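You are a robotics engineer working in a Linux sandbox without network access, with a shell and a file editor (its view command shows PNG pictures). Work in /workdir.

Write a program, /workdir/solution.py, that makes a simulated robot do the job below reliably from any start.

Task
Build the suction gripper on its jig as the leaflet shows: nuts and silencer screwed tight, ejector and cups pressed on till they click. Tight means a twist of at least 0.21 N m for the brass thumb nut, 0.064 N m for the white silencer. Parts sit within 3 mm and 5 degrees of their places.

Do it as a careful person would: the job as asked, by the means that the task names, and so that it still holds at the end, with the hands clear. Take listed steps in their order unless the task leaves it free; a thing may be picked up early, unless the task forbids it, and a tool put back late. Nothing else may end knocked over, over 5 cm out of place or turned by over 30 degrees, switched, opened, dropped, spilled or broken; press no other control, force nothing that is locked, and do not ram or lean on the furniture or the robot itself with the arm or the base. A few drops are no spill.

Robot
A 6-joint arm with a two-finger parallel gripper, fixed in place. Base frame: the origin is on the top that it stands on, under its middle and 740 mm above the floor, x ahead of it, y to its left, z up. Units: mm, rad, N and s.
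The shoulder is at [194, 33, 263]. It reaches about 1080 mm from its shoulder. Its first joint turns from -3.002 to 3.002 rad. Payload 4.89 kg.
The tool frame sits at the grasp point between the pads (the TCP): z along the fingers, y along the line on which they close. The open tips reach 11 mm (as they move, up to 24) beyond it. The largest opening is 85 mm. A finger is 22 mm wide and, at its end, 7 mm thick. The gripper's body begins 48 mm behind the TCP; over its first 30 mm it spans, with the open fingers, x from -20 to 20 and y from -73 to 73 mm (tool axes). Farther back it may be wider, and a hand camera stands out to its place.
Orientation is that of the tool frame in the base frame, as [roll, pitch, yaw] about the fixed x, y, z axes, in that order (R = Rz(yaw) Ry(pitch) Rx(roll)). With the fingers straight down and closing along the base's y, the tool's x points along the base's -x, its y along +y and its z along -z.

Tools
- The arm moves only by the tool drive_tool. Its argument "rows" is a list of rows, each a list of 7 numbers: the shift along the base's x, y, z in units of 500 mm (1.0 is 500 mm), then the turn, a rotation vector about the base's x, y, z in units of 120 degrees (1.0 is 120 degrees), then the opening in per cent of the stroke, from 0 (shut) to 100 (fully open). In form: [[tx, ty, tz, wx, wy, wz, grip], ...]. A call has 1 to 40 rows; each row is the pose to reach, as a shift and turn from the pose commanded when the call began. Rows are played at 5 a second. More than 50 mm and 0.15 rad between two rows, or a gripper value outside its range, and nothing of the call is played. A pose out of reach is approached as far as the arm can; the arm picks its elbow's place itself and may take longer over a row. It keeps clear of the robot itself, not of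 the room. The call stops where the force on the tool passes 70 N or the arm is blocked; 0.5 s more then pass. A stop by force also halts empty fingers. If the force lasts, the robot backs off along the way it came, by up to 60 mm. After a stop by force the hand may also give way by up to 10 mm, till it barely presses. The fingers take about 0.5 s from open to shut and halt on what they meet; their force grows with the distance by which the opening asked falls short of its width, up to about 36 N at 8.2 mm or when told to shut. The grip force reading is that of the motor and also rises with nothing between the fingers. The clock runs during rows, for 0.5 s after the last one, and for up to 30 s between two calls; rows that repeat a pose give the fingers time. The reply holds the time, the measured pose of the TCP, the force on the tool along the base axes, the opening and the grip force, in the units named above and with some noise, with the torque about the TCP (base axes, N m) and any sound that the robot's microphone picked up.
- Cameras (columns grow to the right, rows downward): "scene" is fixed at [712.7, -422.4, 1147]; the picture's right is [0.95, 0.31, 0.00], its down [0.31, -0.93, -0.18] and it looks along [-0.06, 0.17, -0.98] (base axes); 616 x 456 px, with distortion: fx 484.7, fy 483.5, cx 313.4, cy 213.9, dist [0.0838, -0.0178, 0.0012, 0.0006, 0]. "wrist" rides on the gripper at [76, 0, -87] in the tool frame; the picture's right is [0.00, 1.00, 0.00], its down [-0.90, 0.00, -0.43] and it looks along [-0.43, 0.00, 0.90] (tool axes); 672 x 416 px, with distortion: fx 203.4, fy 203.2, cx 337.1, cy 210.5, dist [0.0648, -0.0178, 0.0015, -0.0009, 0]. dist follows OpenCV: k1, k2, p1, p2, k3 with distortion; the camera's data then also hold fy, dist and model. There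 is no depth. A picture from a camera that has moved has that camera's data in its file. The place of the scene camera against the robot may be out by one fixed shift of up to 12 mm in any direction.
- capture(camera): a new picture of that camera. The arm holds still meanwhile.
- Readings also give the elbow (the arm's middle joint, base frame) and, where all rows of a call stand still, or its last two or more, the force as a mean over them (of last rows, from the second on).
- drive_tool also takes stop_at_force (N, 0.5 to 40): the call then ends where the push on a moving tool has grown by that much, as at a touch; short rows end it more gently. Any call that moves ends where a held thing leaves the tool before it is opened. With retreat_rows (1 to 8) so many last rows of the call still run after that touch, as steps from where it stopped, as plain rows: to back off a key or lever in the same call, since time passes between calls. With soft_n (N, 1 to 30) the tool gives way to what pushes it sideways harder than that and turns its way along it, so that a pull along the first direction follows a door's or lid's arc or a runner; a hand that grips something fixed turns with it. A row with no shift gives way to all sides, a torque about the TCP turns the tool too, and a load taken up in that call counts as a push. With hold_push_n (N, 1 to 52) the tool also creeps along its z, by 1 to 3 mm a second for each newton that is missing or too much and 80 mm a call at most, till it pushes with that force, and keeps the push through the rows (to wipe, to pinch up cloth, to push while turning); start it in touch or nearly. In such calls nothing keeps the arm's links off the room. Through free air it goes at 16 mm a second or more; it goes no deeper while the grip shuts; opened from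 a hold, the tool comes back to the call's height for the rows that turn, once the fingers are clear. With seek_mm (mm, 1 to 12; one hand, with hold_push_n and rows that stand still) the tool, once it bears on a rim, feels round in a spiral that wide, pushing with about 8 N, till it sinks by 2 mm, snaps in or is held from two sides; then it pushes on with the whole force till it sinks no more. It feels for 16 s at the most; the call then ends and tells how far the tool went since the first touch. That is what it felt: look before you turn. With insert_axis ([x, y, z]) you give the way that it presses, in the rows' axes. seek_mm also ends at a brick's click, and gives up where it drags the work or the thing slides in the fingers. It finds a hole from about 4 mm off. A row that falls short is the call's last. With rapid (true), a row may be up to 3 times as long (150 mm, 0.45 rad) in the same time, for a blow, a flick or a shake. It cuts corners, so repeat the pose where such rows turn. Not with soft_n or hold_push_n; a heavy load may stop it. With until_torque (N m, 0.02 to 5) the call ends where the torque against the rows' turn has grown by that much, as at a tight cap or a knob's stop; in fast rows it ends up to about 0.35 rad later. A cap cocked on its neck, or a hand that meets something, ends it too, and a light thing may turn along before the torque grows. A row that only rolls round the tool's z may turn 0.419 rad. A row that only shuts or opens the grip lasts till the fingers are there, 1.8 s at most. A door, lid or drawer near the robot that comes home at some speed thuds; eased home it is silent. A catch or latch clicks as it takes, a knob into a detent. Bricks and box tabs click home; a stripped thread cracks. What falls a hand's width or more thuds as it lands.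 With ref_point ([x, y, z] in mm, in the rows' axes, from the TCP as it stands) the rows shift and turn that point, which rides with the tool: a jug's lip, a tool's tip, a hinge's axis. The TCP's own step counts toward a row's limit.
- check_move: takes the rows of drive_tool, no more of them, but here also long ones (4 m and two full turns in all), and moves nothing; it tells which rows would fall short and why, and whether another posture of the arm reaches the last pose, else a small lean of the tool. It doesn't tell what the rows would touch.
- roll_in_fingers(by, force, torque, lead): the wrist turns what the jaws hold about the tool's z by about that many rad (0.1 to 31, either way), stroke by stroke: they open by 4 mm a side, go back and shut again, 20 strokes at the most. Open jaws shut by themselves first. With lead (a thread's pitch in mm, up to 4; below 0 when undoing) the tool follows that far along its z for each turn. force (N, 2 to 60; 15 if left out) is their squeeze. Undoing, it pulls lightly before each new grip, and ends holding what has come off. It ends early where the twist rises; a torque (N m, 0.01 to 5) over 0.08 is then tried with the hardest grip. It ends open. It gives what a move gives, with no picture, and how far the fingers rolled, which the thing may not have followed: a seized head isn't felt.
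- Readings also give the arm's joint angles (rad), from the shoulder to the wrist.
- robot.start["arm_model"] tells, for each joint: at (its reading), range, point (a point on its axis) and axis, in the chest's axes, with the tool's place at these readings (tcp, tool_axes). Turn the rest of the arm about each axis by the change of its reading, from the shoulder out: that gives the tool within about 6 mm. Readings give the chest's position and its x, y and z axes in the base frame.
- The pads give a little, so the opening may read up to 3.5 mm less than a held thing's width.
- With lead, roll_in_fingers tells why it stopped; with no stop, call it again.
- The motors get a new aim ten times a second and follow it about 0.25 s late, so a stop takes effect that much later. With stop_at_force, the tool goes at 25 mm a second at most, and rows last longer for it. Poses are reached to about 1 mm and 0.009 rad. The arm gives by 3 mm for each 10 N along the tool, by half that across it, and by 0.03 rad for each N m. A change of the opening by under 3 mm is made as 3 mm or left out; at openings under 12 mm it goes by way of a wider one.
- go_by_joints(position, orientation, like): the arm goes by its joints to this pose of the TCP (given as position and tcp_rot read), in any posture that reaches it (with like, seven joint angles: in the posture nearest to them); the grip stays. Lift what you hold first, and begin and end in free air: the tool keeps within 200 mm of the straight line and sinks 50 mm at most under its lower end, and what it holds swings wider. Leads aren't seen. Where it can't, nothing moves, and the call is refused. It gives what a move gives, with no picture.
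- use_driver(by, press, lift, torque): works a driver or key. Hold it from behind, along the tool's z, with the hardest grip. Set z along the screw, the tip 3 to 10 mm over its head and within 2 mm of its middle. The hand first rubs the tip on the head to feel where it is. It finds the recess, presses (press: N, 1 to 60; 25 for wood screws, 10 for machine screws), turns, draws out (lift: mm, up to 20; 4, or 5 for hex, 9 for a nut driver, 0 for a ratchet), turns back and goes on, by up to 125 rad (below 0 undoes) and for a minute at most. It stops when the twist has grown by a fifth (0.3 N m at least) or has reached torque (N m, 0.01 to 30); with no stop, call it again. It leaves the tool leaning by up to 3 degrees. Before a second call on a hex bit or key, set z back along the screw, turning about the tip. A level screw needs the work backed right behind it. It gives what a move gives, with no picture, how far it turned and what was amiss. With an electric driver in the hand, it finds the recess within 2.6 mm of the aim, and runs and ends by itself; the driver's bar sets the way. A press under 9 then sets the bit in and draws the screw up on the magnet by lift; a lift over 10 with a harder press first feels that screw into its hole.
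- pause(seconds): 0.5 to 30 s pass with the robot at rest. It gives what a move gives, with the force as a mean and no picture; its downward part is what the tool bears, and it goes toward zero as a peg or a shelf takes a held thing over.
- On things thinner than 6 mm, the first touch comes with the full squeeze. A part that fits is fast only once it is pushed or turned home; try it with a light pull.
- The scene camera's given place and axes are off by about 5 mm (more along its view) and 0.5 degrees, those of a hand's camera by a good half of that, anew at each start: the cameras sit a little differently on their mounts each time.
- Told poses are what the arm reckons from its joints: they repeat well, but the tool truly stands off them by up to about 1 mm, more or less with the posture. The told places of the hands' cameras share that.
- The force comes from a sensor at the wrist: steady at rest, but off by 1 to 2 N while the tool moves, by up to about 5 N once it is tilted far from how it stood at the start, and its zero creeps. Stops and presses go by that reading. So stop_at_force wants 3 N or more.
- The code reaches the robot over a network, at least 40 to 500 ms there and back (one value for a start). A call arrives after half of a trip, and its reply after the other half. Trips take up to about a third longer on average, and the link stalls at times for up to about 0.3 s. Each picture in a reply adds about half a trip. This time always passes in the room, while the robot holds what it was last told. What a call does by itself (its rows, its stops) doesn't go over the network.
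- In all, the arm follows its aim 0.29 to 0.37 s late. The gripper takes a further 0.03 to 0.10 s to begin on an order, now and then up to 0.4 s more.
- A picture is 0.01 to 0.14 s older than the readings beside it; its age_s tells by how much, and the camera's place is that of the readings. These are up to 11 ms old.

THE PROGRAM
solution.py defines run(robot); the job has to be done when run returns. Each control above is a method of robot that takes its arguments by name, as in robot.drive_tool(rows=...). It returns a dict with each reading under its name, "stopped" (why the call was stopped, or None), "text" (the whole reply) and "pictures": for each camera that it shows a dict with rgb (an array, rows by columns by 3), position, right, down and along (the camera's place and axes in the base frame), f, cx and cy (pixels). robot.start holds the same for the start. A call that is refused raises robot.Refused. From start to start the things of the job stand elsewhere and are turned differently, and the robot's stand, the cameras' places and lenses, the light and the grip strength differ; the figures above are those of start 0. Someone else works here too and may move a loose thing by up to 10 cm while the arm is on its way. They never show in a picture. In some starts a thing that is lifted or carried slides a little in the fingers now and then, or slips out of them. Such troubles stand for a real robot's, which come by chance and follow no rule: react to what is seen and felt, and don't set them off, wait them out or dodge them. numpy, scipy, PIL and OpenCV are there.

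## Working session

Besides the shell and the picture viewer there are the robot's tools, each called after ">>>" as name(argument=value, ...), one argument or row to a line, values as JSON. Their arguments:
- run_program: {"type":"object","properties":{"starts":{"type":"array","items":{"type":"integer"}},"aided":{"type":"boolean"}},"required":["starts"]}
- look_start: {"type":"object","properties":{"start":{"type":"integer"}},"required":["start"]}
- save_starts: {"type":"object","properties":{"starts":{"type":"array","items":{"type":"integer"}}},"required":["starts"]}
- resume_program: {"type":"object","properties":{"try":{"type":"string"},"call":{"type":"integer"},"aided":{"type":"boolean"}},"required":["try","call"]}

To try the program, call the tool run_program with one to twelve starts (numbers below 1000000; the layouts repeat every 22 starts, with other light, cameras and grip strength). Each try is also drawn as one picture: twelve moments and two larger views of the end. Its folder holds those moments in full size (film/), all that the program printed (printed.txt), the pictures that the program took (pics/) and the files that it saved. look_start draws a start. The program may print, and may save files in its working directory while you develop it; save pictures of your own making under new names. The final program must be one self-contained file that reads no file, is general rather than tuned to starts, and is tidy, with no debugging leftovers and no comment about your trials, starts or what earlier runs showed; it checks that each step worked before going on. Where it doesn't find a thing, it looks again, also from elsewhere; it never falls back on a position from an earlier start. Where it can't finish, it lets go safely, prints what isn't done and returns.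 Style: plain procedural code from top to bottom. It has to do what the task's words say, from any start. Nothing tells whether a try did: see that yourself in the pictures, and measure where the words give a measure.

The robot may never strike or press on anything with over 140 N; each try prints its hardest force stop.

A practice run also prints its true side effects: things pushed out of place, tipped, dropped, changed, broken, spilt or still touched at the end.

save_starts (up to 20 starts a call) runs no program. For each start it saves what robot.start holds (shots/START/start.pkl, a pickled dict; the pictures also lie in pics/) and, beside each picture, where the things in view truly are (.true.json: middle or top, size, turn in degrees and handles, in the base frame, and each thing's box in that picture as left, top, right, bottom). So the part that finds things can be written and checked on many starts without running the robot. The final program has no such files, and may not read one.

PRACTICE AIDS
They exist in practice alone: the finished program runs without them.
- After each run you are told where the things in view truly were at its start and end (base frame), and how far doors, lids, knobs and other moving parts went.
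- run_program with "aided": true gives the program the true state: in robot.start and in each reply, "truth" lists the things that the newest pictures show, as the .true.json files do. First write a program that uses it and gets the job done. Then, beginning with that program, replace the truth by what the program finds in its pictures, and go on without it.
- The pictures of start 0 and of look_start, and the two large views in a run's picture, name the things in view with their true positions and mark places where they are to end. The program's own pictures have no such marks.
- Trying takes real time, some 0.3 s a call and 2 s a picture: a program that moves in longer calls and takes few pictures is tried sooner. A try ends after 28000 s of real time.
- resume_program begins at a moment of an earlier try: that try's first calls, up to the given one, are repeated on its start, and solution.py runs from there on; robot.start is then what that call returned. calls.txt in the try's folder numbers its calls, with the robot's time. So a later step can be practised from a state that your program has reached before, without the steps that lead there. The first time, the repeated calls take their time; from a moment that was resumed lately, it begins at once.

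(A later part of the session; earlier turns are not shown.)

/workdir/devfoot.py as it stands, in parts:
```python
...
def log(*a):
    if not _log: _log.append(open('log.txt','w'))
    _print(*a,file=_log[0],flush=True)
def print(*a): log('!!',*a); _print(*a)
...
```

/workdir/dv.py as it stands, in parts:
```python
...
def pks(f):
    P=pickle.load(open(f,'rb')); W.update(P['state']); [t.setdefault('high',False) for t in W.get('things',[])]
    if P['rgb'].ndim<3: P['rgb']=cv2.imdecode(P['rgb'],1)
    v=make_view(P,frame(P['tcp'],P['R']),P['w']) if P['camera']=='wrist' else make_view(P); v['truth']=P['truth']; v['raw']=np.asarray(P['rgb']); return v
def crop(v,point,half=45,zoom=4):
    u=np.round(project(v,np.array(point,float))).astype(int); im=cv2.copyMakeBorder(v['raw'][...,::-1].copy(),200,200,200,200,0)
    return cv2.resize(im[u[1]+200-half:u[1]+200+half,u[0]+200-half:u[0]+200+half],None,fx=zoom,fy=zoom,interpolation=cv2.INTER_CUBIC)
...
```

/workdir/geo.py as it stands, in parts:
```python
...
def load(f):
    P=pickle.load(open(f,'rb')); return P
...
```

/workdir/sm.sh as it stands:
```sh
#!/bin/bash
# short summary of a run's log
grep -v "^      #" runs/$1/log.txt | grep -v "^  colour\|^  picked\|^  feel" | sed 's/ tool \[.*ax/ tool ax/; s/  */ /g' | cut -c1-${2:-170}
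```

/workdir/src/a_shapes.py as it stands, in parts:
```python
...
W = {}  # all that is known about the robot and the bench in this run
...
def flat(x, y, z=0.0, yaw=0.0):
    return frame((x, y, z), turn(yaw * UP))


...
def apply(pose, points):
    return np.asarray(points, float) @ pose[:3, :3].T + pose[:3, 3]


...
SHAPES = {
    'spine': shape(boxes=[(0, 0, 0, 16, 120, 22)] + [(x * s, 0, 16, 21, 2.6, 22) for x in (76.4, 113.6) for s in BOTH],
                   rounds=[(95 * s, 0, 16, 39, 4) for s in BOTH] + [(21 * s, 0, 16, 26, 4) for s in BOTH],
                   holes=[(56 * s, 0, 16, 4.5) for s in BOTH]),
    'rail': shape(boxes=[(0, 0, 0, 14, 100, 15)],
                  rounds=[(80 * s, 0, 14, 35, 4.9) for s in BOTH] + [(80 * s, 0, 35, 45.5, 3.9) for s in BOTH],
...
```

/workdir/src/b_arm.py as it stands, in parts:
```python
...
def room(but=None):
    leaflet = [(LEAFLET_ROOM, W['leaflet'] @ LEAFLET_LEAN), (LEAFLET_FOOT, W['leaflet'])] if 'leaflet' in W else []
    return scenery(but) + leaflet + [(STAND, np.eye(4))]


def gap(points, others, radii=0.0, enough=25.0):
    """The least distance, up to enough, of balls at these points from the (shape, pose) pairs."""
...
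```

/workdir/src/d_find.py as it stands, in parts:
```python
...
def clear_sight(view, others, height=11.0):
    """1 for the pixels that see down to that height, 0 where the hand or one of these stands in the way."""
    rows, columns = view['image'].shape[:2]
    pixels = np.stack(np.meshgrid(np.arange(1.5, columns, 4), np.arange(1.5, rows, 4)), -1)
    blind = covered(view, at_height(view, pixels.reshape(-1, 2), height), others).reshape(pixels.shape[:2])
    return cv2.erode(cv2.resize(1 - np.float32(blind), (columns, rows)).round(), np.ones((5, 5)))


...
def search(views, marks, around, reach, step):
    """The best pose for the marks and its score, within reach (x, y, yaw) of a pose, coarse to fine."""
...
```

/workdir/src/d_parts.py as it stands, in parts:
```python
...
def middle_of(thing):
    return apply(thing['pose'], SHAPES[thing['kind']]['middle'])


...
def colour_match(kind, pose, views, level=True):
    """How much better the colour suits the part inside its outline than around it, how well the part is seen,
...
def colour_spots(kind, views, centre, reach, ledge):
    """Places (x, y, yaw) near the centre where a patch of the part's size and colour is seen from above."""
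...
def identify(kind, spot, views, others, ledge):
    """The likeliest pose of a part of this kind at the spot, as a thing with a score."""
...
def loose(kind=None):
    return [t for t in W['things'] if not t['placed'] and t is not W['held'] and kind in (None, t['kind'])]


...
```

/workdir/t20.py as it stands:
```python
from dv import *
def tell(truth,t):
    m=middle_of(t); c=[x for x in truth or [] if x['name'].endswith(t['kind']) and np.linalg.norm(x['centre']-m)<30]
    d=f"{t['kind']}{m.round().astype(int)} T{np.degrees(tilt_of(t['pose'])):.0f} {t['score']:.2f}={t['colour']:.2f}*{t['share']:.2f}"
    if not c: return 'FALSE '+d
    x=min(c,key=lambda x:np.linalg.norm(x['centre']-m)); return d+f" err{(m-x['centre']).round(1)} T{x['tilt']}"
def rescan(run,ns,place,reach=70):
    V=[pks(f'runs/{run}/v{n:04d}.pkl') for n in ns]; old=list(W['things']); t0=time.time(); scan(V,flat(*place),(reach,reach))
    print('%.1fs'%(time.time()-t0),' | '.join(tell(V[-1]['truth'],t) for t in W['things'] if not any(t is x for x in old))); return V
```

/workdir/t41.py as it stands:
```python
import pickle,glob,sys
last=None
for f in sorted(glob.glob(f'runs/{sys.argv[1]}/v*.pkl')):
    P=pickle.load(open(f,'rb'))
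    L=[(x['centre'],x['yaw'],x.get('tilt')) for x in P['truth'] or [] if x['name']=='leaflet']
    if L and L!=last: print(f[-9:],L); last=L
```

View /workdir/v/a.png

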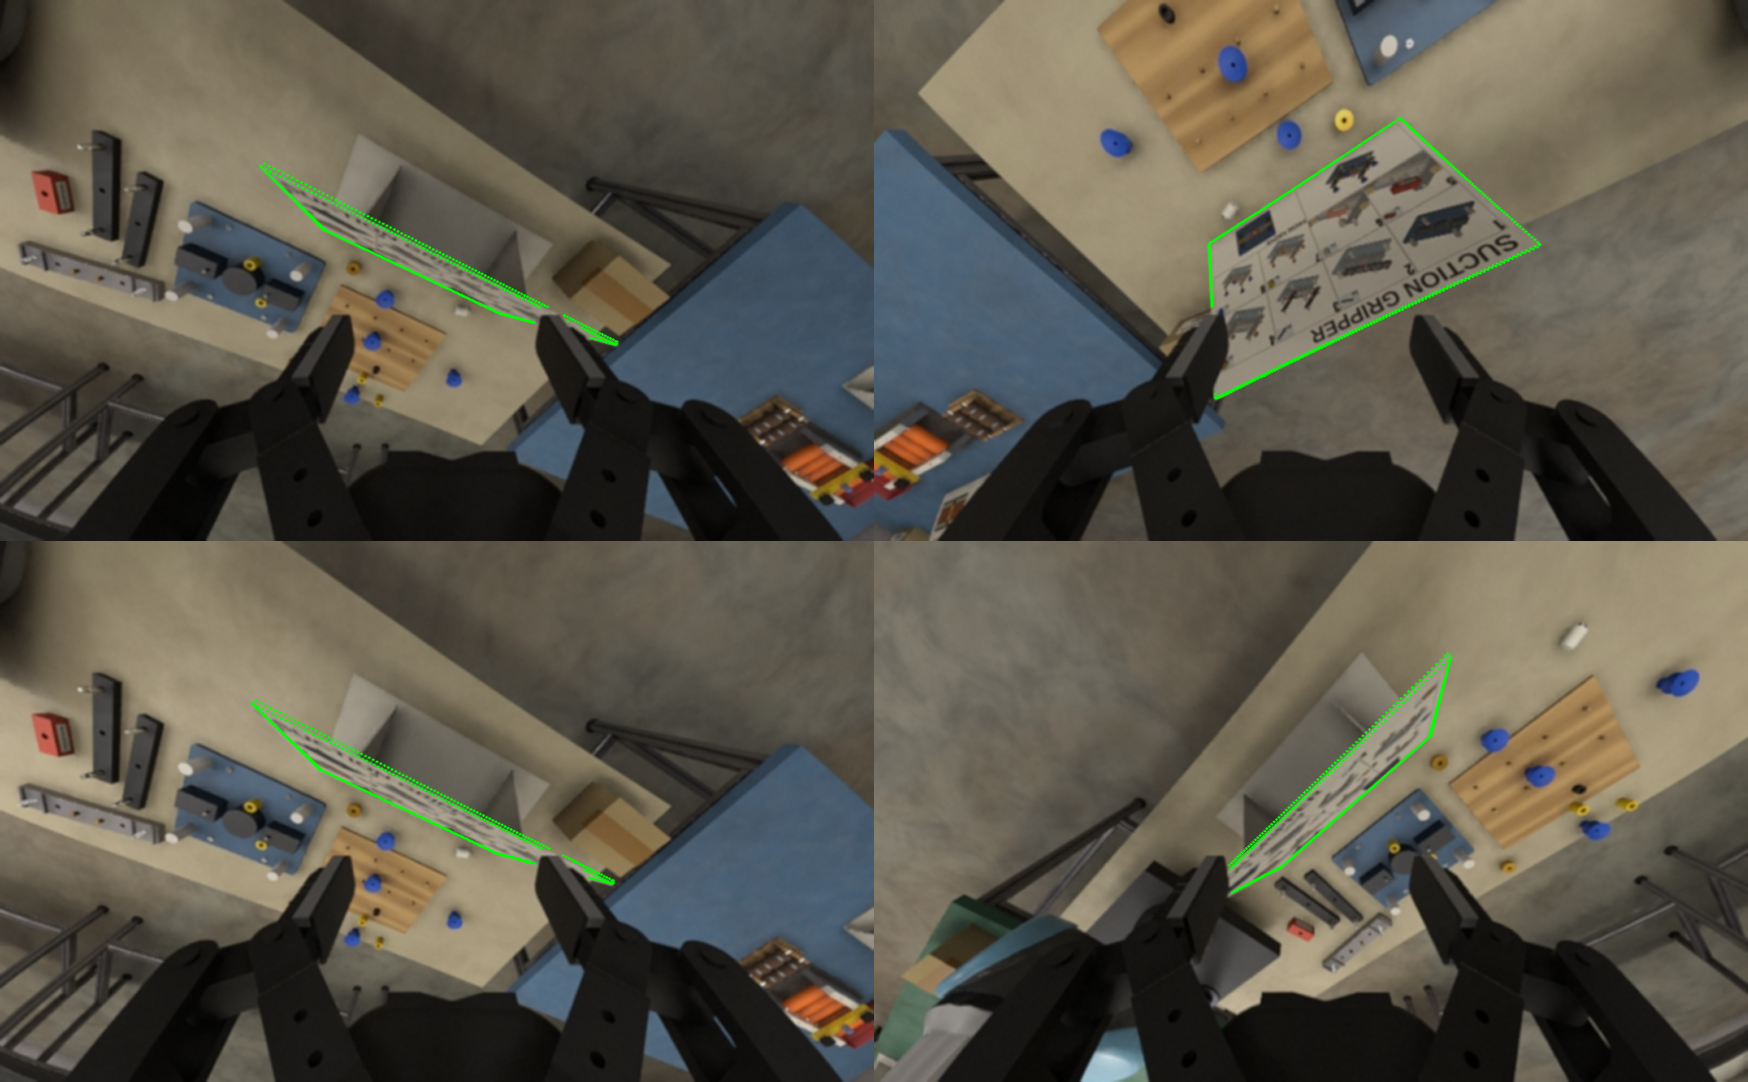

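```bash
cd /workdir && for s in 92 100 104 107 97; do echo == $s; grep "carry_leaflet\|  leaflet\|leaflet" runs/034_start$s/log.txt | grep -v "#" | cut -c1-200; python3 t41.py 034_start$s; done; ls runs | tail -50 | tr '\n' ' '
```

```text
== 92
  leaflet False [472.1 -80.8   0. ] y8.0 ax[0. 0. 1.] -> [472.1 -80.8   0. ] y8.0 ax[0. 0. 1.]
== carry_leaflet  call 89 t103.4 real 303
  leaflet False [472.1 -80.8   0. ] y8.0 ax[0. 0. 1.] -> [472.1 -80.8   0. ] y8.0 ax[0. 0. 1.]
!! Trying again: the leaflet is not where it was.
  leaflet True [476.9 -95.7   0. ] y8.2 ax[0. 0. 1.] -> [473.7 -93.9   0.8] y8.2 ax[-0.  0.  1.]
  leaflet True [793.9 -80.8   0. ] y8.3 ax[0. 0. 1.] -> [802.9 -77.9  -0.3] y8.5 ax[ 0. -0.  1.]
== carry_leaflet  call 1361 t1638.7 real 2930
  leaflet True [802.9 -77.9  -0.3] y8.5 ax[ 0. -0.  1.] -> [800.9 -76.6  -0.4] y8.5 ax[ 0. -0.  1.]
  leaflet True [473.8 -80.9   0. ] y8.2 ax[0. 0. 1.] -> [464.9 -80.6  -0.4] y8.1 ax[ 0. -0.  1.]
v0021.pkl [([461.0, 1.0, 133.0], 8.0, 0)]
v0128.pkl [([780.0, 16.0, 133.0], 8.0, 0)]
v1387.pkl [([451.0, 16.0, 133.0], 8.0, 0)]
== 100
  leaflet False [ 454. -115.    0.] y-5.3 ax[0. 0. 1.] -> [ 454. -115.    0.] y-5.3 ax[0. 0. 1.]
== carry_leaflet  call 89 t105.6 real 400
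  leaflet False [ 454. -115.    0.] y-5.3 ax[0. 0. 1.] -> [ 454. -115.    0.] y-5.3 ax[0. 0. 1.]
!! Trying again: the leaflet is not where it was.
  leaflet False [489.8 -78.6   0. ] y4.7 ax[0. 0. 1.] -> [489.8 -78.6   0. ] y4.7 ax[0. 0. 1.]
!! Trying again: the leaflet is not where it was.
  leaflet True [ 457.  -142.3    0. ] y-6.1 ax[0. 0. 1.] -> [ 453.  -139.3    0.5] y-6.3 ax[-0.  0.  1.]
  leaflet True [ 773.8 -113.9    0. ] y-5.6 ax[0. 0. 1.] -> [ 785.7 -113.    -0.4] y-5.4 ax[-0. -0.  1.]
== carry_leaflet  call 1015 t1215.0 real 2760
  leaflet True [ 785.7 -113.    -0.4] y-5.4 ax[-0. -0.  1.] -> [ 775.5 -110.8    0.8] y-5.6 ax[-0.   -0.01  1.  ]
  leaflet True [ 454.8 -116.     0. ] y-5.3 ax[0. 0. 1.] -> [ 455.5 -114.3   -0.3] y-5.2 ax[-0. -0.  1.]
v0001.pkl [([463.0, -44.0, 133.0], -7.0, 0)]
v0023.pkl [([464.0, -44.0, 133.0], -7.0, 0)]
v0141.pkl [([784.0, -15.0, 133.0], -6.0, 0)]
v1042.pkl [([463.0, -17.0, 133.0], -6.0, 0)]
== 104
  leaflet True [ 465.4 -117.2    0. ] y4.2 ax[0. 0. 1.] -> [ 460.4 -115.7    0.5] y4.0 ax[0. 0. 1.]
== carry_leaflet  call 84 t115.5 real 260
  leaflet True [ 460.4 -115.7    0.5] y4.0 ax[0. 0. 1.] -> [ 460.4 -117.8    1. ] y3.6 ax[0. 0. 1.]
  leaflet True [ 780.6 -117.2    0. ] y4.0 ax[0. 0. 1.] -> [ 782.3 -114.7   -0.2] y3.9 ax[-0. -0.  1.]
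== carry_leaflet  call 2391 t2857.4 real 4111
  leaflet True [ 782.3 -114.7   -0.2] y3.9 ax[-0. -0.  1.] -> [ 782.  -113.7    0.8] y4.0 ax[-0.   -0.01  1.  ]
  leaflet True [ 462.4 -117.5    0. ] y4.1 ax[0. 0. 1.] -> [ 462.7 -116.3   -0.3] y4.1 ax[ 0. -0.  1.]
v0001.pkl [([456.0, -21.0, 133.0], 4.0, 0)]
v0110.pkl [([775.0, -17.0, 133.0], 4.0, 0)]
v2418.pkl [([455.0, -18.0, 133.0], 4.0, 0)]
== 107
  leaflet True [377.1 248.9   0. ] y38.6 ax[0. 0. 1.] -> [370.8 255.1   1.2] y38.4 ax[-0.01 -0.    1.  ]
== carry_leaflet  call 81 t96.2 real 296
  leaflet True [370.8 255.1   1.2] y38.4 ax[-0.01 -0.    1.  ] -> [373.8 254.9   0.9] y38.9 ax[-0. -0.  1.]
  leaflet True [595.7 481.7   0. ] y38.1 ax[0. 0. 1.] -> [602.7 488.9  -0.4] y38.3 ax[ 0. -0.  1.]
== carry_leaflet  call 1442 t1935.9 real 3692
  leaflet True [602.7 488.9  -0.4] y38.3 ax[ 0. -0.  1.] -> [600.1 488.7  -0.3] y38.5 ax[ 0. -0.  1.]
  leaflet True [370.1 253.1   0. ] y38.2 ax[0. 0. 1.] -> [363.7 250.5  -0.3] y38.5 ax[ 0. -0.  1.]
v0015.pkl [([313.0, 330.0, 133.0], 39.0, 0)]
v0107.pkl [([534.0, 559.0, 133.0], 38.0, 0)]
== 97
  leaflet True [ 530.6 -146.9    0. ] y-7.1 ax[0. 0. 1.] -> [ 521.9 -138.8    0.4] y-7.3 ax[0. 0. 1.]
== carry_leaflet  call 81 t110.3 real 296
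  leaflet True [ 521.9 -138.8    0.4] y-7.3 ax[0. 0. 1.] -> [ 524.4 -141.8    0.8] y-7.6 ax[ 0. -0.  1.]
  leaflet True [ 813.5 -137.6    0. ] y-7.4 ax[0. 0. 1.] -> [ 831.8 -138.8   -0.4] y-7.4 ax[ 0. -0.  1.]
  leaflet True [ 831.8 -138.8   -0.4] y-7.4 ax[ 0. -0.  1.] -> [ 823.3 -136.1    0.5] y-7.3 ax[ 0.   -0.01  1.  ]
  leaflet True [ 812.4 -137.7    0. ] y-7.2 ax[0. 0. 1.] -> [ 831.4 -139.    -0.3] y-6.9 ax[ 0. -0.  1.]
  leaflet True [ 831.4 -139.    -0.3] y-6.9 ax[ 0. -0.  1.] -> [ 826.3 -137.2    0.2] y-7.0 ax[ 0.   -0.01  1.  ]
  leaflet True [ 812.3 -136.8    0. ] y-7.4 ax[0. 0. 1.] -> [ 821.3 -136.8   -0.3] y-7.0 ax[-0. -0.  1.]
== carry_leaflet  call 1659 t2557.7 real 3833
  leaflet True [ 821.3 -136.8   -0.3] y-7.0 ax[-0. -0.  1.] -> [ 813.1 -133.2    0.2] y-7.1 ax[ 0.   -0.01  1.  ]
  leaflet True [ 522.4 -139.5    0. ] y-7.5 ax[0. 0. 1.] -> [ 522.2 -137.    -0.2] y-6.7 ax[ 0. -0.  1.]
v0001.pkl [([537.0, -47.0, 133.0], -8.0, 0)]
v0107.pkl [([825.0, -40.0, 133.0], -8.0, 0)]
v0133.pkl [([816.0, -39.0, 133.0], -7.0, 0)]
v0159.pkl [([805.0, -37.0, 133.0], -7.0, 0)]
v0489.pkl [([807.0, -36.0, 133.0], -8.0, 0)]
v1685.pkl [([517.0, -39.0, 133.0], -8.0, 0)]
022_start15 022_start18 022_start20 022_start24 022_start32 022_start35 022_start36 022_start7 022_start9 023_start0 023_start12 023_start18 023_start20 023_start23 023_start36 023_start7 023_start9 024_start11 025_start11 026_start45 026_start51 026_start57 027_start11 028_start11 029_start11 030_start66 030_start68 030_start73 030_start76 030_start78 030_start79 030_start80 030_start81 030_start84 030_start86 031_start84 032_start78 033_start0 034_start100 034_start104 034_start105 034_start107 034_start109 034_start88 034_start91 034_start92 034_start93 034_start94 034_start96 034_start97 
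```

```bash
cd /workdir && ./sm.sh 034_start107 260 | sed -n 14,70p
```

```text
 scan: cup[969 540 17] T0 0.75=0.85*0.73 err[-0.2 0.1 0. ] T0
 pick cup[969 540 17] T0 0.75=0.85*0.73 err[-0.2 0.1 0. ] T0 tool ax[ 0.69 0.19 -0.7 ] open 52
 in_hand moved [ 0. -0. -2.1] [ 0. 0. -0.] err[-1.8 -2. 1.6] T1
 let go cup [691.6 467.3 2.3] y29.9 ax[-0. 0. 1.] tool ax [ 0.51 0.51 -0.7 ]
 scan: cup[938 358 24] T0 0.81=0.87*0.80 err[ 0. 0.8 -0.5] T0
 pick cup[938 358 24] T0 0.81=0.87*0.80 err[ 0. 0.8 -0.5] T0 tool ax[ 0.07 0.19 -0.98] open 52
 in_hand moved [0.1 0. 0. ] [ 0. -0. 0.] err[-0.4 0.5 -0.6] T0
 let go cup [628.2 403.4 -0.1] y30.4 ax[-0. -0. 1.] tool ax [-0.03 0.2 -0.98]
 scan: sleeve[669 51 10] T90 0.69=0.91*0.62 err[-0.3 0.9 0.3] T90
 pick sleeve[669 51 10] T90 0.69=0.91*0.62 err[-0.3 0.9 0.3] T90 tool ax[ 0. 0. -1.] open 33
 in_hand moved [-0.5 -0. 0. ] [ 0. -0. -0.] err[-0.6 -0.3 -0.4] T89
 let go sleeve [664.9 -27.9 10. ] y-46.9 ax[0.73 0.68 0. ] tool ax [ 0. 0. -1.]
 scan: sleeve[673 -20 10] T90 0.69=0.94*0.59 err[-0.1 0.5 0.2] T90
 pick sleeve[673 -20 10] T90 0.69=0.94*0.59 err[-0.1 0.5 0.2] T90 tool ax[-0.52 -0.49 -0.7 ] open 33
 in_hand moved [0.1 0. 0. ] [ 0. -0. -0.] err[-0.6 0.3 0.4] T180
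 let go sleeve [651.2 -42.2 0.1] y-30.4 ax[-0. -0. 1.] tool ax [ 0.68 0.17 -0.71]
 scan: cup[566 194 27] T0 0.72=0.90*0.63 
 pick cup[566 194 27] T0 0.72=0.90*0.63 tool ax[ 0. 0. -1.] open 52
 in_hand moved [-0.4 -0. -0. ] [-0. 0. -0.] 
 let go cup [458.3 274.9 0.3] y-0.7 ax[0. 0. 1.] tool ax [-0.01 -0. -1. ]
 scan: nut[688 187 18] T0 0.67=0.79*0.69 
 pick nut[688 187 18] T0 0.67=0.79*0.69 tool ax[ 0. 0. -1.] open 42
 in_hand moved [-0.5 0. 0. ] [-0. 0. 0.] 
 let go nut [268.1 253.7 -0.2] y29.0 ax[ 0. -0. 1.] tool ax [-0. 0. -1.]
 scan: sleeve[794 126 11] T0 0.87=0.92*0.82 | silencer[762 45 10] T89 0.44=0.72*0.51 
 pick silencer[762 45 10] T89 0.44=0.72*0.51 tool ax[-0.11 -0.55 -0.83] open 34
 in_hand moved [-0.2 0. 0. ] [-0. -0. 0.] 
 let go silencer [735.9 43.1 0.3] y43.4 ax[ 0. -0. 1.] tool ax [-0.28 0.78 -0.57]
== mount spine call 446 t584.5 real 1332
 scan: spine[ 502 -158 20] T0 0.64=0.78*0.57 
 pick spine[ 502 -158 20] T0 0.64=0.78*0.57 tool ax[-0. 0. -1.] open 56
 in_hand moved [-0. 0.1 0. ] [-0. -0.2 -0. ] 
 plan {'spine': 'E', 'rail': 'E', 'nut': 'C', 'ejector': '-', 'silencer': 'E', 'sleeve': 'A', 'cup': 'A'}
 SABOTAGE E spine [612.8 125.3 94.9] y45.2 ax[-0. -0. 1.]
!! Trying again: the spine has left the fingers.
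 scan: sleeve[652 -41 11] T0 0.80=0.87*0.78 | sleeve[794 127 11] T0 0.77=0.88*0.72 | rail[417 5 22] T0 0.74=0.73*0.82 | rail[432 96 22] T0 0.71=0.78*0.67 | cup[457 275 17] T0 0.70=0.80*0.72 | spine[614 95 33] T93 0.42=0.63*0.58 | silencer[737 42 17] T0 0.38=0.
 left_at spine None None
 scan: 
 scan: sleeve[652 -41 11] T0 0.81=0.89*0.78 | rail[435 93 23] T0 0.61=0.73*0.58 | silencer[736 42 17] T0 0.57=0.80*0.52 | rail[429 -2 23] T0 0.56=0.73*0.52 | spine[600 112 33] T90 0.41=0.53*0.52 
 left_at spine None None
 scan: spine[615 94 33] T90 0.48=0.58*0.58 
 pick spine[615 94 33] T90 0.48=0.58*0.58 tool ax[-0.31 -0.24 -0.92] open 22
 in_hand moved [ 0. -0.1 -1.4] [ 0.1 -0.1 -0.2] 
 let go spine [ 471.1 -140.1 18.5] y-52.3 ax[-0.57 -0.45 0.69] tool ax [-0.74 -0.08 -0.67]
 left_at spine None None
 scan: 
 scan: ejector[ 324 -105 13] T0 0.80=0.81*0.79 | rail[416 6 23] T0 0.75=0.82*0.68 | spine[ 442 -162 22] T90 0.47=0.49*0.74 
 scan: spine[ 441 -163 22] T90 0.25=0.59*0.20 
 scan: silencer[ 501 -232 21] T170 0.18=0.41*0.29 
 scan: ejector[ 324 -104 13] T0 0.84=0.88*0.74 | rail[416 6 23] T0 0.83=0.84*0.77 
 scan: sleeve[653 -42 11] T0 0.76=0.88*0.70 | sleeve[795 126 11] T0 0.75=0.90*0.68 | ejector[ 324 -105 13] T0 0.75=0.87*0.63 | sleeve[374 275 11] T0 0.75=0.81*0.80 | sleeve[857 139 11] T0 0.74=0.89*0.66 | rail[433 97 23] T0 0.71=0.77*0.70 | rail[416 6 22] T0 0
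 scan: spine[ 453 -138 22] T90 0.41=0.60*0.43 
 pick spine[ 453 -138 22] T90 0.41=0.60*0.43 tool ax[ 0. 0. -1.] open 28
!! Trying again: the fingers met something above the spine.
 left_at spine None None
 scan: 
 scan: ejector[ 324 -105 13] T0 0.86=0.86*0.79 | rail[416 6 23] T0 0.74=0.82*0.66 | spine[ 437 -118 22] T90 0.30=0.47*0.37 | rail[494 34 23] T0 0.27=0.48*0.31 
```

View /workdir/runs/034_start107/film.png

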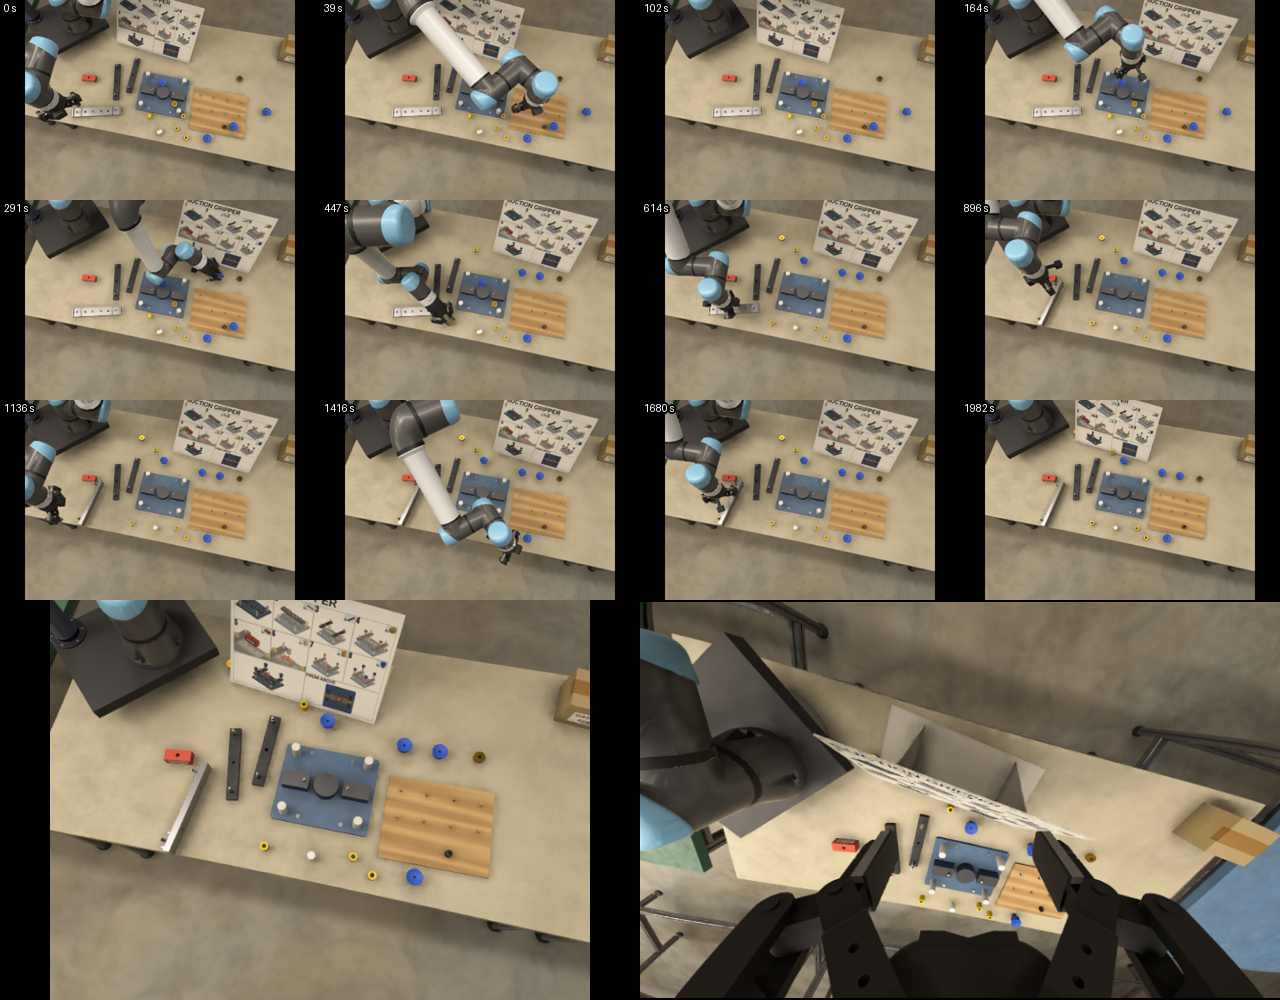

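```bash
cd /workdir && cat > t43.py <<'E'
from t20 import *
import re
ims=[]
for run,place,key in (('034_start100',(604,-342,15),'no room to move the rail'),('034_start104',(476,-321,95),'no room to move the silencer'),('034_start92',(452,-302,82),'nut meets something')):
    L=open(f'runs/{run}/log.txt').read().split('\n'); i=[k for k,l in enumerate(L) if key in l][0]
    ns=[int(re.search(r'#(\d+)',l)[1]) for l in L[:i] if 'capture' in l][-3:]
    row=[]
    for n in ns:
        v=pks(f'runs/{run}/v{n:04d}.pkl'); row.append(crop(v,place,110,2.4))
    print(run,ns,[tell(v['truth'],t) for t in loose() if np.linalg.norm(middle_of(t)-place)<130])
    ims.append(np.hstack(row))
cv2.imwrite('v/a.png',np.vstack(ims))
E
python3 t43.py
```

```text
034_start100 [792, 798, 804] ['cup[ 667 -396   25] T76 0.46=0.74*0.51 err[ 0.5  0.7 -0.1] T79', 'rail[ 604 -341   22] T0 0.34=0.56*0.50 err[-0.3  0.8 -0.8] T0']
034_start104 [1458, 1477, 1511] ['FALSE silencer[ 509 -331   27] T0 0.22=0.45*0.27']Traceback (most recent call last):
  File "/workdir/t43.py", line 9, in <module>
    v=pks(f'runs/{run}/v{n:04d}.pkl'); row.append(crop(v,place,110,2.4))
                                                  ~~~~^^^^^^^^^^^^^^^^^
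  File "/workdir/dv.py", line 26, in crop
    return cv2.resize(im[u[1]+200-half:u[1]+200+half,u[0]+200-half:u[0]+200+half],None,fx=zoom,fy=zoom,interpolation=cv2.INTER_CUBIC)
           ~~~~~~~~~~^^^^^^^^^^^^^^^^^^^^^^^^^^^^^^^^^^^^^^^^^^^^^^^^^^^^^^^^^^^^^^^^^^^^^^^^^^^^^^^^^^^^^^^^^^^^^^^^^^^^^^^^^^^^^^^^
cv2.error: OpenCV(4.12.0) /io/opencv/modules/imgproc/src/resize.cpp:4208: error: (-215:Assertion failed) !ssize.empty() in function 'resize'
```

View /workdir/v/a.png

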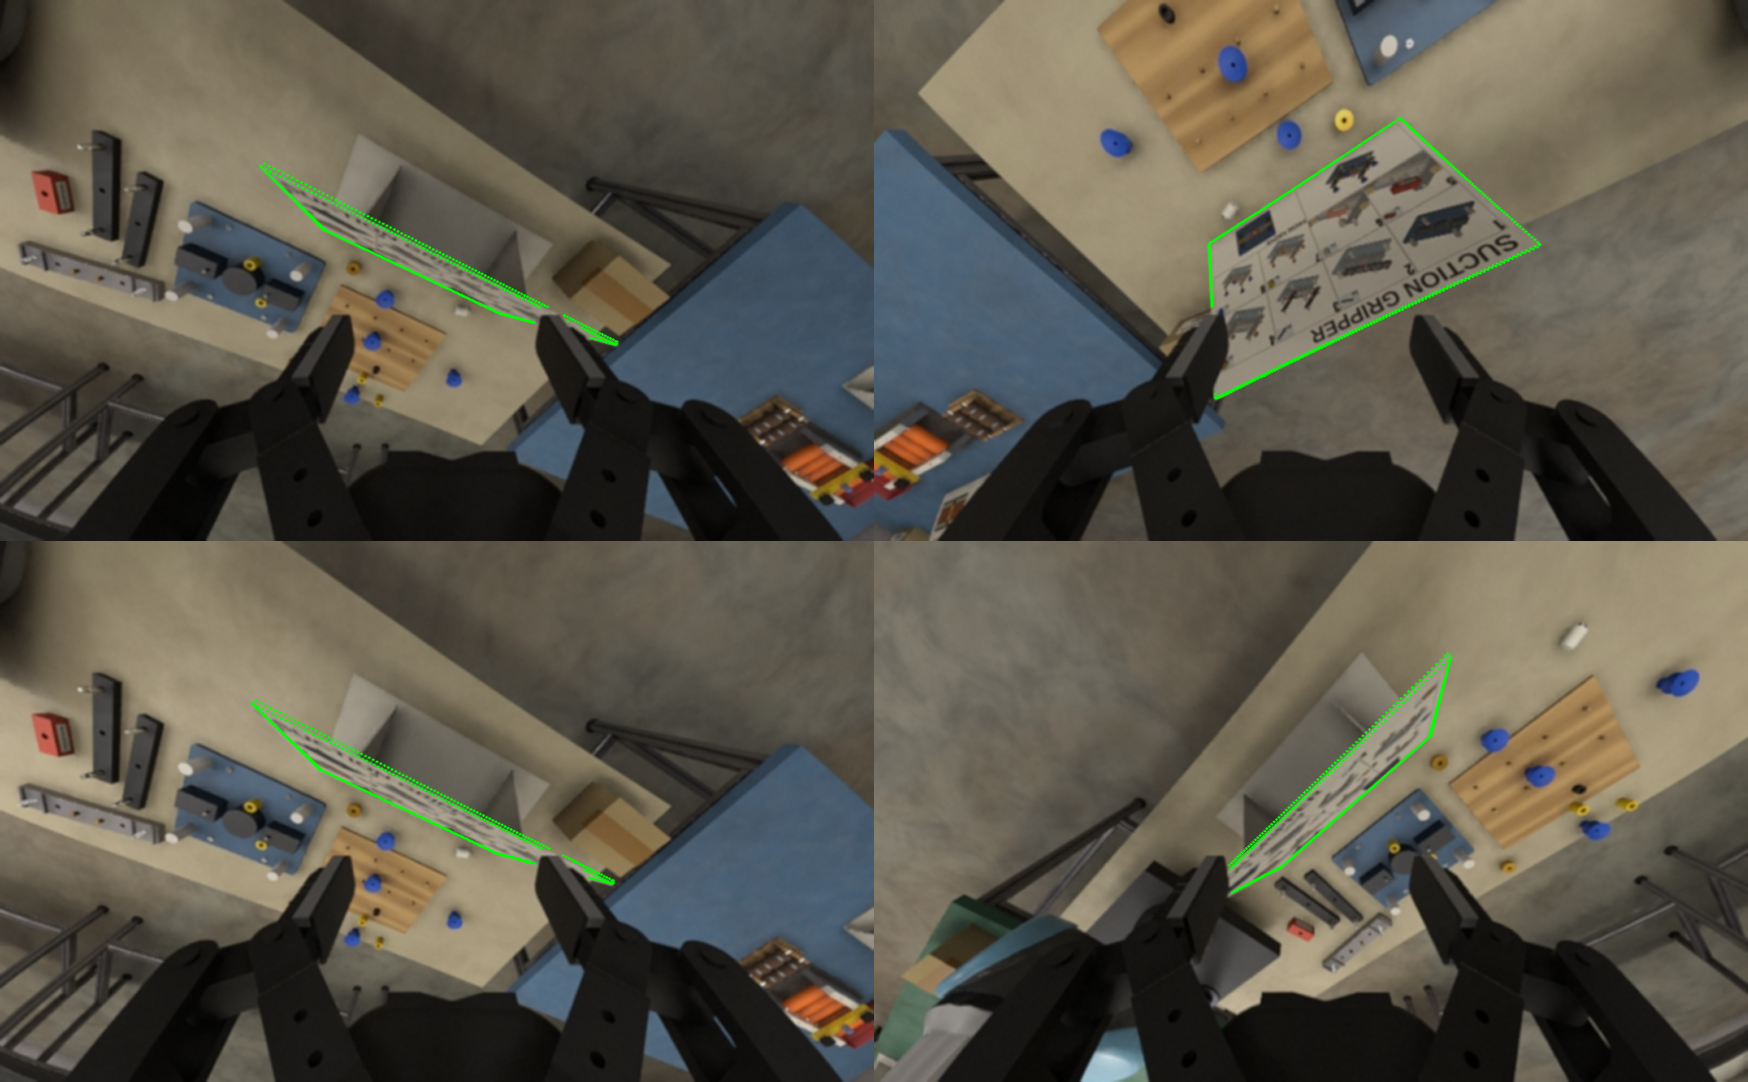

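```bash
cd /workdir && cat > t43.py <<'E'
from t20 import *
import re
ims=[]
for run,place,key in (('034_start100',(604,-342,15),'SABOTAGE . rail'),('034_start104',(476,-321,95),'SABOTAGE . silencer'),('034_start92',(452,-302,82),'SABOTAGE . nut')):
    L=open(f'runs/{run}/log.txt').read().split('\n'); i=[k for k,l in enumerate(L) if re.search(key,l)][0]; print(L[i])
    ns=[int(re.search(r'#(\d+)',l)[1]) for l in L[i:] if 'capture' in l][2:5]
    row=[]
    for n in ns:
        v=pks(f'runs/{run}/v{n:04d}.pkl'); row.append(crop(v,place,80,2.4))
    print(run,ns,[tell(v['truth'],t) for t in loose() if np.linalg.norm(middle_of(t)-place)<130])
    ims.append(np.hstack(row))
cv2.imwrite('v/a.png',np.vstack(ims))
E
python3 t43.py
```

```text
  SABOTAGE B rail [ 545.5 -314.8   82. ] y90.7 ax[-0.  0.  1.]
034_start100 [623, 629, 635] ['cup[ 583 -453   17] T0 0.71=0.86*0.66 err[ 1.6  0.1 -0.2] T0', 'cup[ 645 -407   25] T0 0.65=0.84*0.60 err[ 0.7  0.4 -0.1] T0']
  SABOTAGE E silencer [ 474.5 -321.2  127.2] y-30.6 ax[ 0. -0.  1.]
034_start104 [1327, 1333, 1339] ['FALSE silencer[ 537 -287   21] T90 0.17=0.37*0.27']
  SABOTAGE B nut [ 454.3 -306.1   82.6] y-0.1 ax[ 0. -0.  1.]
034_start92 [791, 797, 803] ['FALSE silencer[ 442 -318   21] T90 0.18=0.42*0.26']
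```

View /workdir/v/a.png

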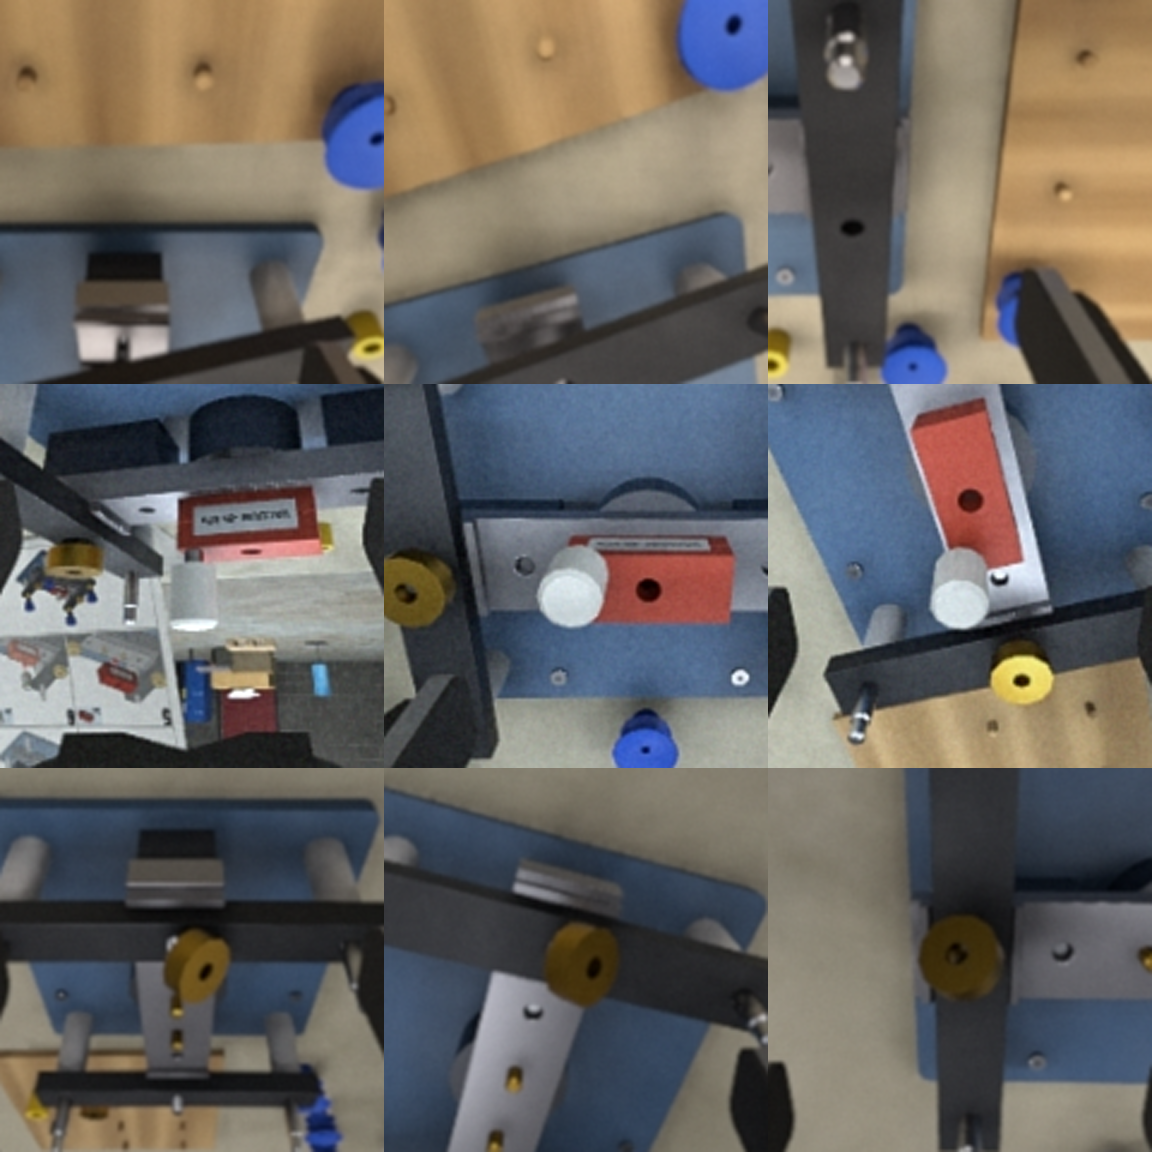

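```bash
cd /workdir && cat > t44.py <<'E'
from t20 import *
import t20, dv
def go(run,ns,place,kind,reach=70):
    V=[pks(f'runs/{run}/v{n:04d}.pkl') for n in ns]; W['held']=None
    fixed=[(form, pose) for form, pose in room() if not any(pose is t['pose'] for t in loose())]
    for ledge in (40,56,70,82):
        for v in V: v['sight']=clear_sight(v,fixed,ledge+1)
        for spot in colour_spots(kind,V,flat(*place),(reach,reach),ledge):
            t=identify(kind,spot,V,fixed,ledge)
            sunk=min(gap(apply(t['pose'], SHAPES[kind]['points']), fixed), *(gap(apply(pl, form['points']), [(SHAPES[kind], t['pose'])]) for form, pl in fixed))
            print(ledge,np.round(spot),tell(V[-1]['truth'],t),'sunk %.1f'%sunk)
go('034_start92',[791,797,803],(454,-306),'nut')
go('034_start104',[1333,1339],(474,-321),'silencer')
E
python3 t44.py; grep -n "SABOTAGE B nut" -A32 runs/034_start92/log.txt | grep -v "drive" | cut -c1-330
```

```text
56 [ 499. -301.    0.] nut[ 469 -299   64] T0 0.01=0.04*0.11 err[ 17.2   3.3 -18. ] T46 sunk -4.6
70 [ 452. -301.    0.] nut[ 453 -302   83] T46 0.57=0.79*0.59 err[0.8 0.  0.5] T46 sunk -2.5
82 [ 449. -298.    0.] nut[ 453 -302   82] T46 0.55=0.81*0.61 err[0.9 0.1 0.3] T46 sunk -2.4
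40 [ 513. -337.    0.] FALSE silencer[ 504 -333   57] T0 0.19=0.47*0.21 sunk -8.0
40 [ 496. -334.    0.] FALSE silencer[ 503 -333   57] T0 0.20=0.47*0.21 sunk -8.0
40 [ 496. -402.    0.] FALSE silencer[ 492 -399   57] T0 0.02=0.07*0.09 sunk 25.0
56 [ 496. -299.    0.] FALSE silencer[ 486 -299   67] T90 0.24=0.45*0.36 sunk -12.8
56 [ 501. -332.    0.] FALSE silencer[ 497 -330   73] T180 0.11=0.26*0.23 sunk -0.2
56 [ 393. -299.    0.] FALSE silencer[ 399 -306   73] T0 0.00=0.01*0.15 sunk 0.0
56 [ 401. -322.    0.] FALSE silencer[ 398 -312   67] T90 0.05=0.16*0.16 sunk 0.0
70 [ 491. -327.    0.] silencer[ 482 -321   87] T0 0.14=0.36*0.19 err[  5.6  -0.2 -11.9] T0 sunk -5.8
70 [ 488. -302.    0.] silencer[ 479 -314   87] T0 0.13=0.28*0.24 err[  3.4   7.1 -12. ] T0 sunk -9.1
70 [ 393. -312.    0.] FALSE silencer[ 401 -312   87] T0 0.06=0.17*0.16 sunk 3.8
70 [ 488. -402.    0.] FALSE silencer[ 487 -398   87] T0 0.02=0.09*0.10 sunk 25.0
70 [ 396. -294.    0.] FALSE silencer[ 399 -308   81] T90 0.07=0.19*0.17 sunk 5.3
82 [ 478. -319.    0.] silencer[ 476 -321   99] T0 0.57=0.70*0.64 err[-0.2  0.2  0.3] T0 sunk 0.1
82 [ 393. -312.    0.] FALSE silencer[ 402 -312   93] T90 0.08=0.22*0.19 sunk 5.1
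82 [ 481. -302.    0.] silencer[ 476 -321   99] T0 0.57=0.70*0.64 err[-0.2  0.2  0.2] T0 sunk 0.1
82 [ 483. -402.    0.] FALSE silencer[ 484 -399   99] T0 0.02=0.08*0.09 sunk 25.0
82 [ 396. -294.    0.] FALSE silencer[ 401 -306   93] T90 0.08=0.21*0.19 sunk 7.7
518:  SABOTAGE B nut [ 454.3 -306.1   82.6] y-0.1 ax[ 0. -0.  1.]
522-!! Trying again: the nut has left the fingers.
527-      #724 capture
530-      #774 capture
533-      #791 capture
534-  scan: sleeve[490 -99  11] T0 0.70=0.90*0.60 err[0.5 0.7 0.1] T0 | cup[ 551 -490   17] T0 0.59=0.69*0.70 err[ 0.5  0.5 -0.2] T0 | sleeve[ 640 -490   11] T0 0.57=0.74*0.58 err[ 0.9  0.4 -0.1] T0
537-      #797 capture
540-      #803 capture
541-  left_at nut None None
544-      #809 capture
547-      #815 capture
548-  scan: nut[ 820 -396   16] T0 0.70=0.90*0.61 err[ 0.4  0.8 -0.2] T0 | sleeve[ 800 -449   19] T0 0.67=0.85*0.61 err[ 0.2  1.2 -0.2] T0
549-  pick nut[ 820 -396   16] T0 0.70=0.90*0.61 err[ 0.4  0.8 -0.2] T0 tool [ 820.4 -396.2   36. ] y-135.0 ax[-0.  0. -1.] open 42
```

```bash
cd /workdir && cat > t45.py <<'E'
from t20 import *
import re,glob
last=None
fs=sorted(glob.glob('runs/034_start88/v*.pkl'))
for i,f in enumerate(fs[8:],8):
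    P=pickle.load(open(f,'rb')); s=[middle_of(t).round().tolist() for t in P['state']['things'] if t['kind']=='silencer']
    if s!=last: print(f,s, fs[i-3:i])
    last=s
    if int(f[-8:-4])>900: break
E
python3 t45.py
```

```text
runs/034_start88/v0052.pkl [] ['runs/034_start88/v0033.pkl', 'runs/034_start88/v0040.pkl', 'runs/034_start88/v0046.pkl']
runs/034_start88/v0084.pkl [[859.0, -7.0, 13.0]] ['runs/034_start88/v0064.pkl', 'runs/034_start88/v0070.pkl', 'runs/034_start88/v0076.pkl']
runs/034_start88/v0178.pkl [[857.0, -6.0, 11.0]] ['runs/034_start88/v0148.pkl', 'runs/034_start88/v0164.pkl', 'runs/034_start88/v0170.pkl']
runs/034_start88/v0187.pkl [[858.0, -6.0, 11.0]] ['runs/034_start88/v0164.pkl', 'runs/034_start88/v0170.pkl', 'runs/034_start88/v0178.pkl']
runs/034_start88/v0201.pkl [[331.0, 101.0, 17.0]] ['runs/034_start88/v0170.pkl', 'runs/034_start88/v0178.pkl', 'runs/034_start88/v0187.pkl']
runs/034_start88/v0254.pkl [[331.0, 101.0, 17.0], [492.0, -119.0, 21.0]] ['runs/034_start88/v0235.pkl', 'runs/034_start88/v0241.pkl', 'runs/034_start88/v0248.pkl']
runs/034_start88/v0381.pkl [[492.0, -119.0, 21.0]] ['runs/034_start88/v0320.pkl', 'runs/034_start88/v0349.pkl', 'runs/034_start88/v0375.pkl']
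```

```bash
cd /workdir && cat > t45.py <<'E'
from t20 import *
V=[pks(f'runs/034_start88/v{n:04d}.pkl') for n in (320,349,375)]
fixed=[(form, pose) for form, pose in room() if not any(pose is t['pose'] for t in loose())]
for v in V: v['sight']=clear_sight(v,fixed,11)
t=loose('silencer')[0]; print(t['score'],[colour_match('silencer',t['pose'],[v])[:2] for v in V],colour_match('silencer',t['pose'],V))
cv2.imwrite('v/a.png',np.hstack([crop(v,middle_of(t),50,3) for v in V]))
print(colour_spots('silencer',V,flat(505,-110),(220,220),0))
print(tell(V[-1]['truth'],identify('silencer',(331,101,0),V,fixed,0)))
E
python3 t45.py
```

```text
0.4032790419636096 [(np.float64(0.009156154428891783), np.float64(0.012215313379755557)), (np.float64(0.27534500982278204), np.float64(0.37278488723380176)), (0.0, 0.0)] (np.float64(0.2689225471171335), np.float64(0.38500020061355733), array([0.53, 8.  , 0.  ]))
[(np.float64(331.5512272968002), np.float64(119.05122729680019), np.float64(0.0)), (np.float64(689.0512272968002), np.float64(-145.9487727031998), np.float64(0.0)), (np.float64(691.5512272968002), np.float64(-60.94877270319981), np.float64(0.0)), (np.float64(556.5512272968002), np.float64(-340.9487727031998), np.float64(0.0))]
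silencer[332 129  11] T90 0.12=0.38*0.14 err[ 2.3 27.8 -6. ] T0
```

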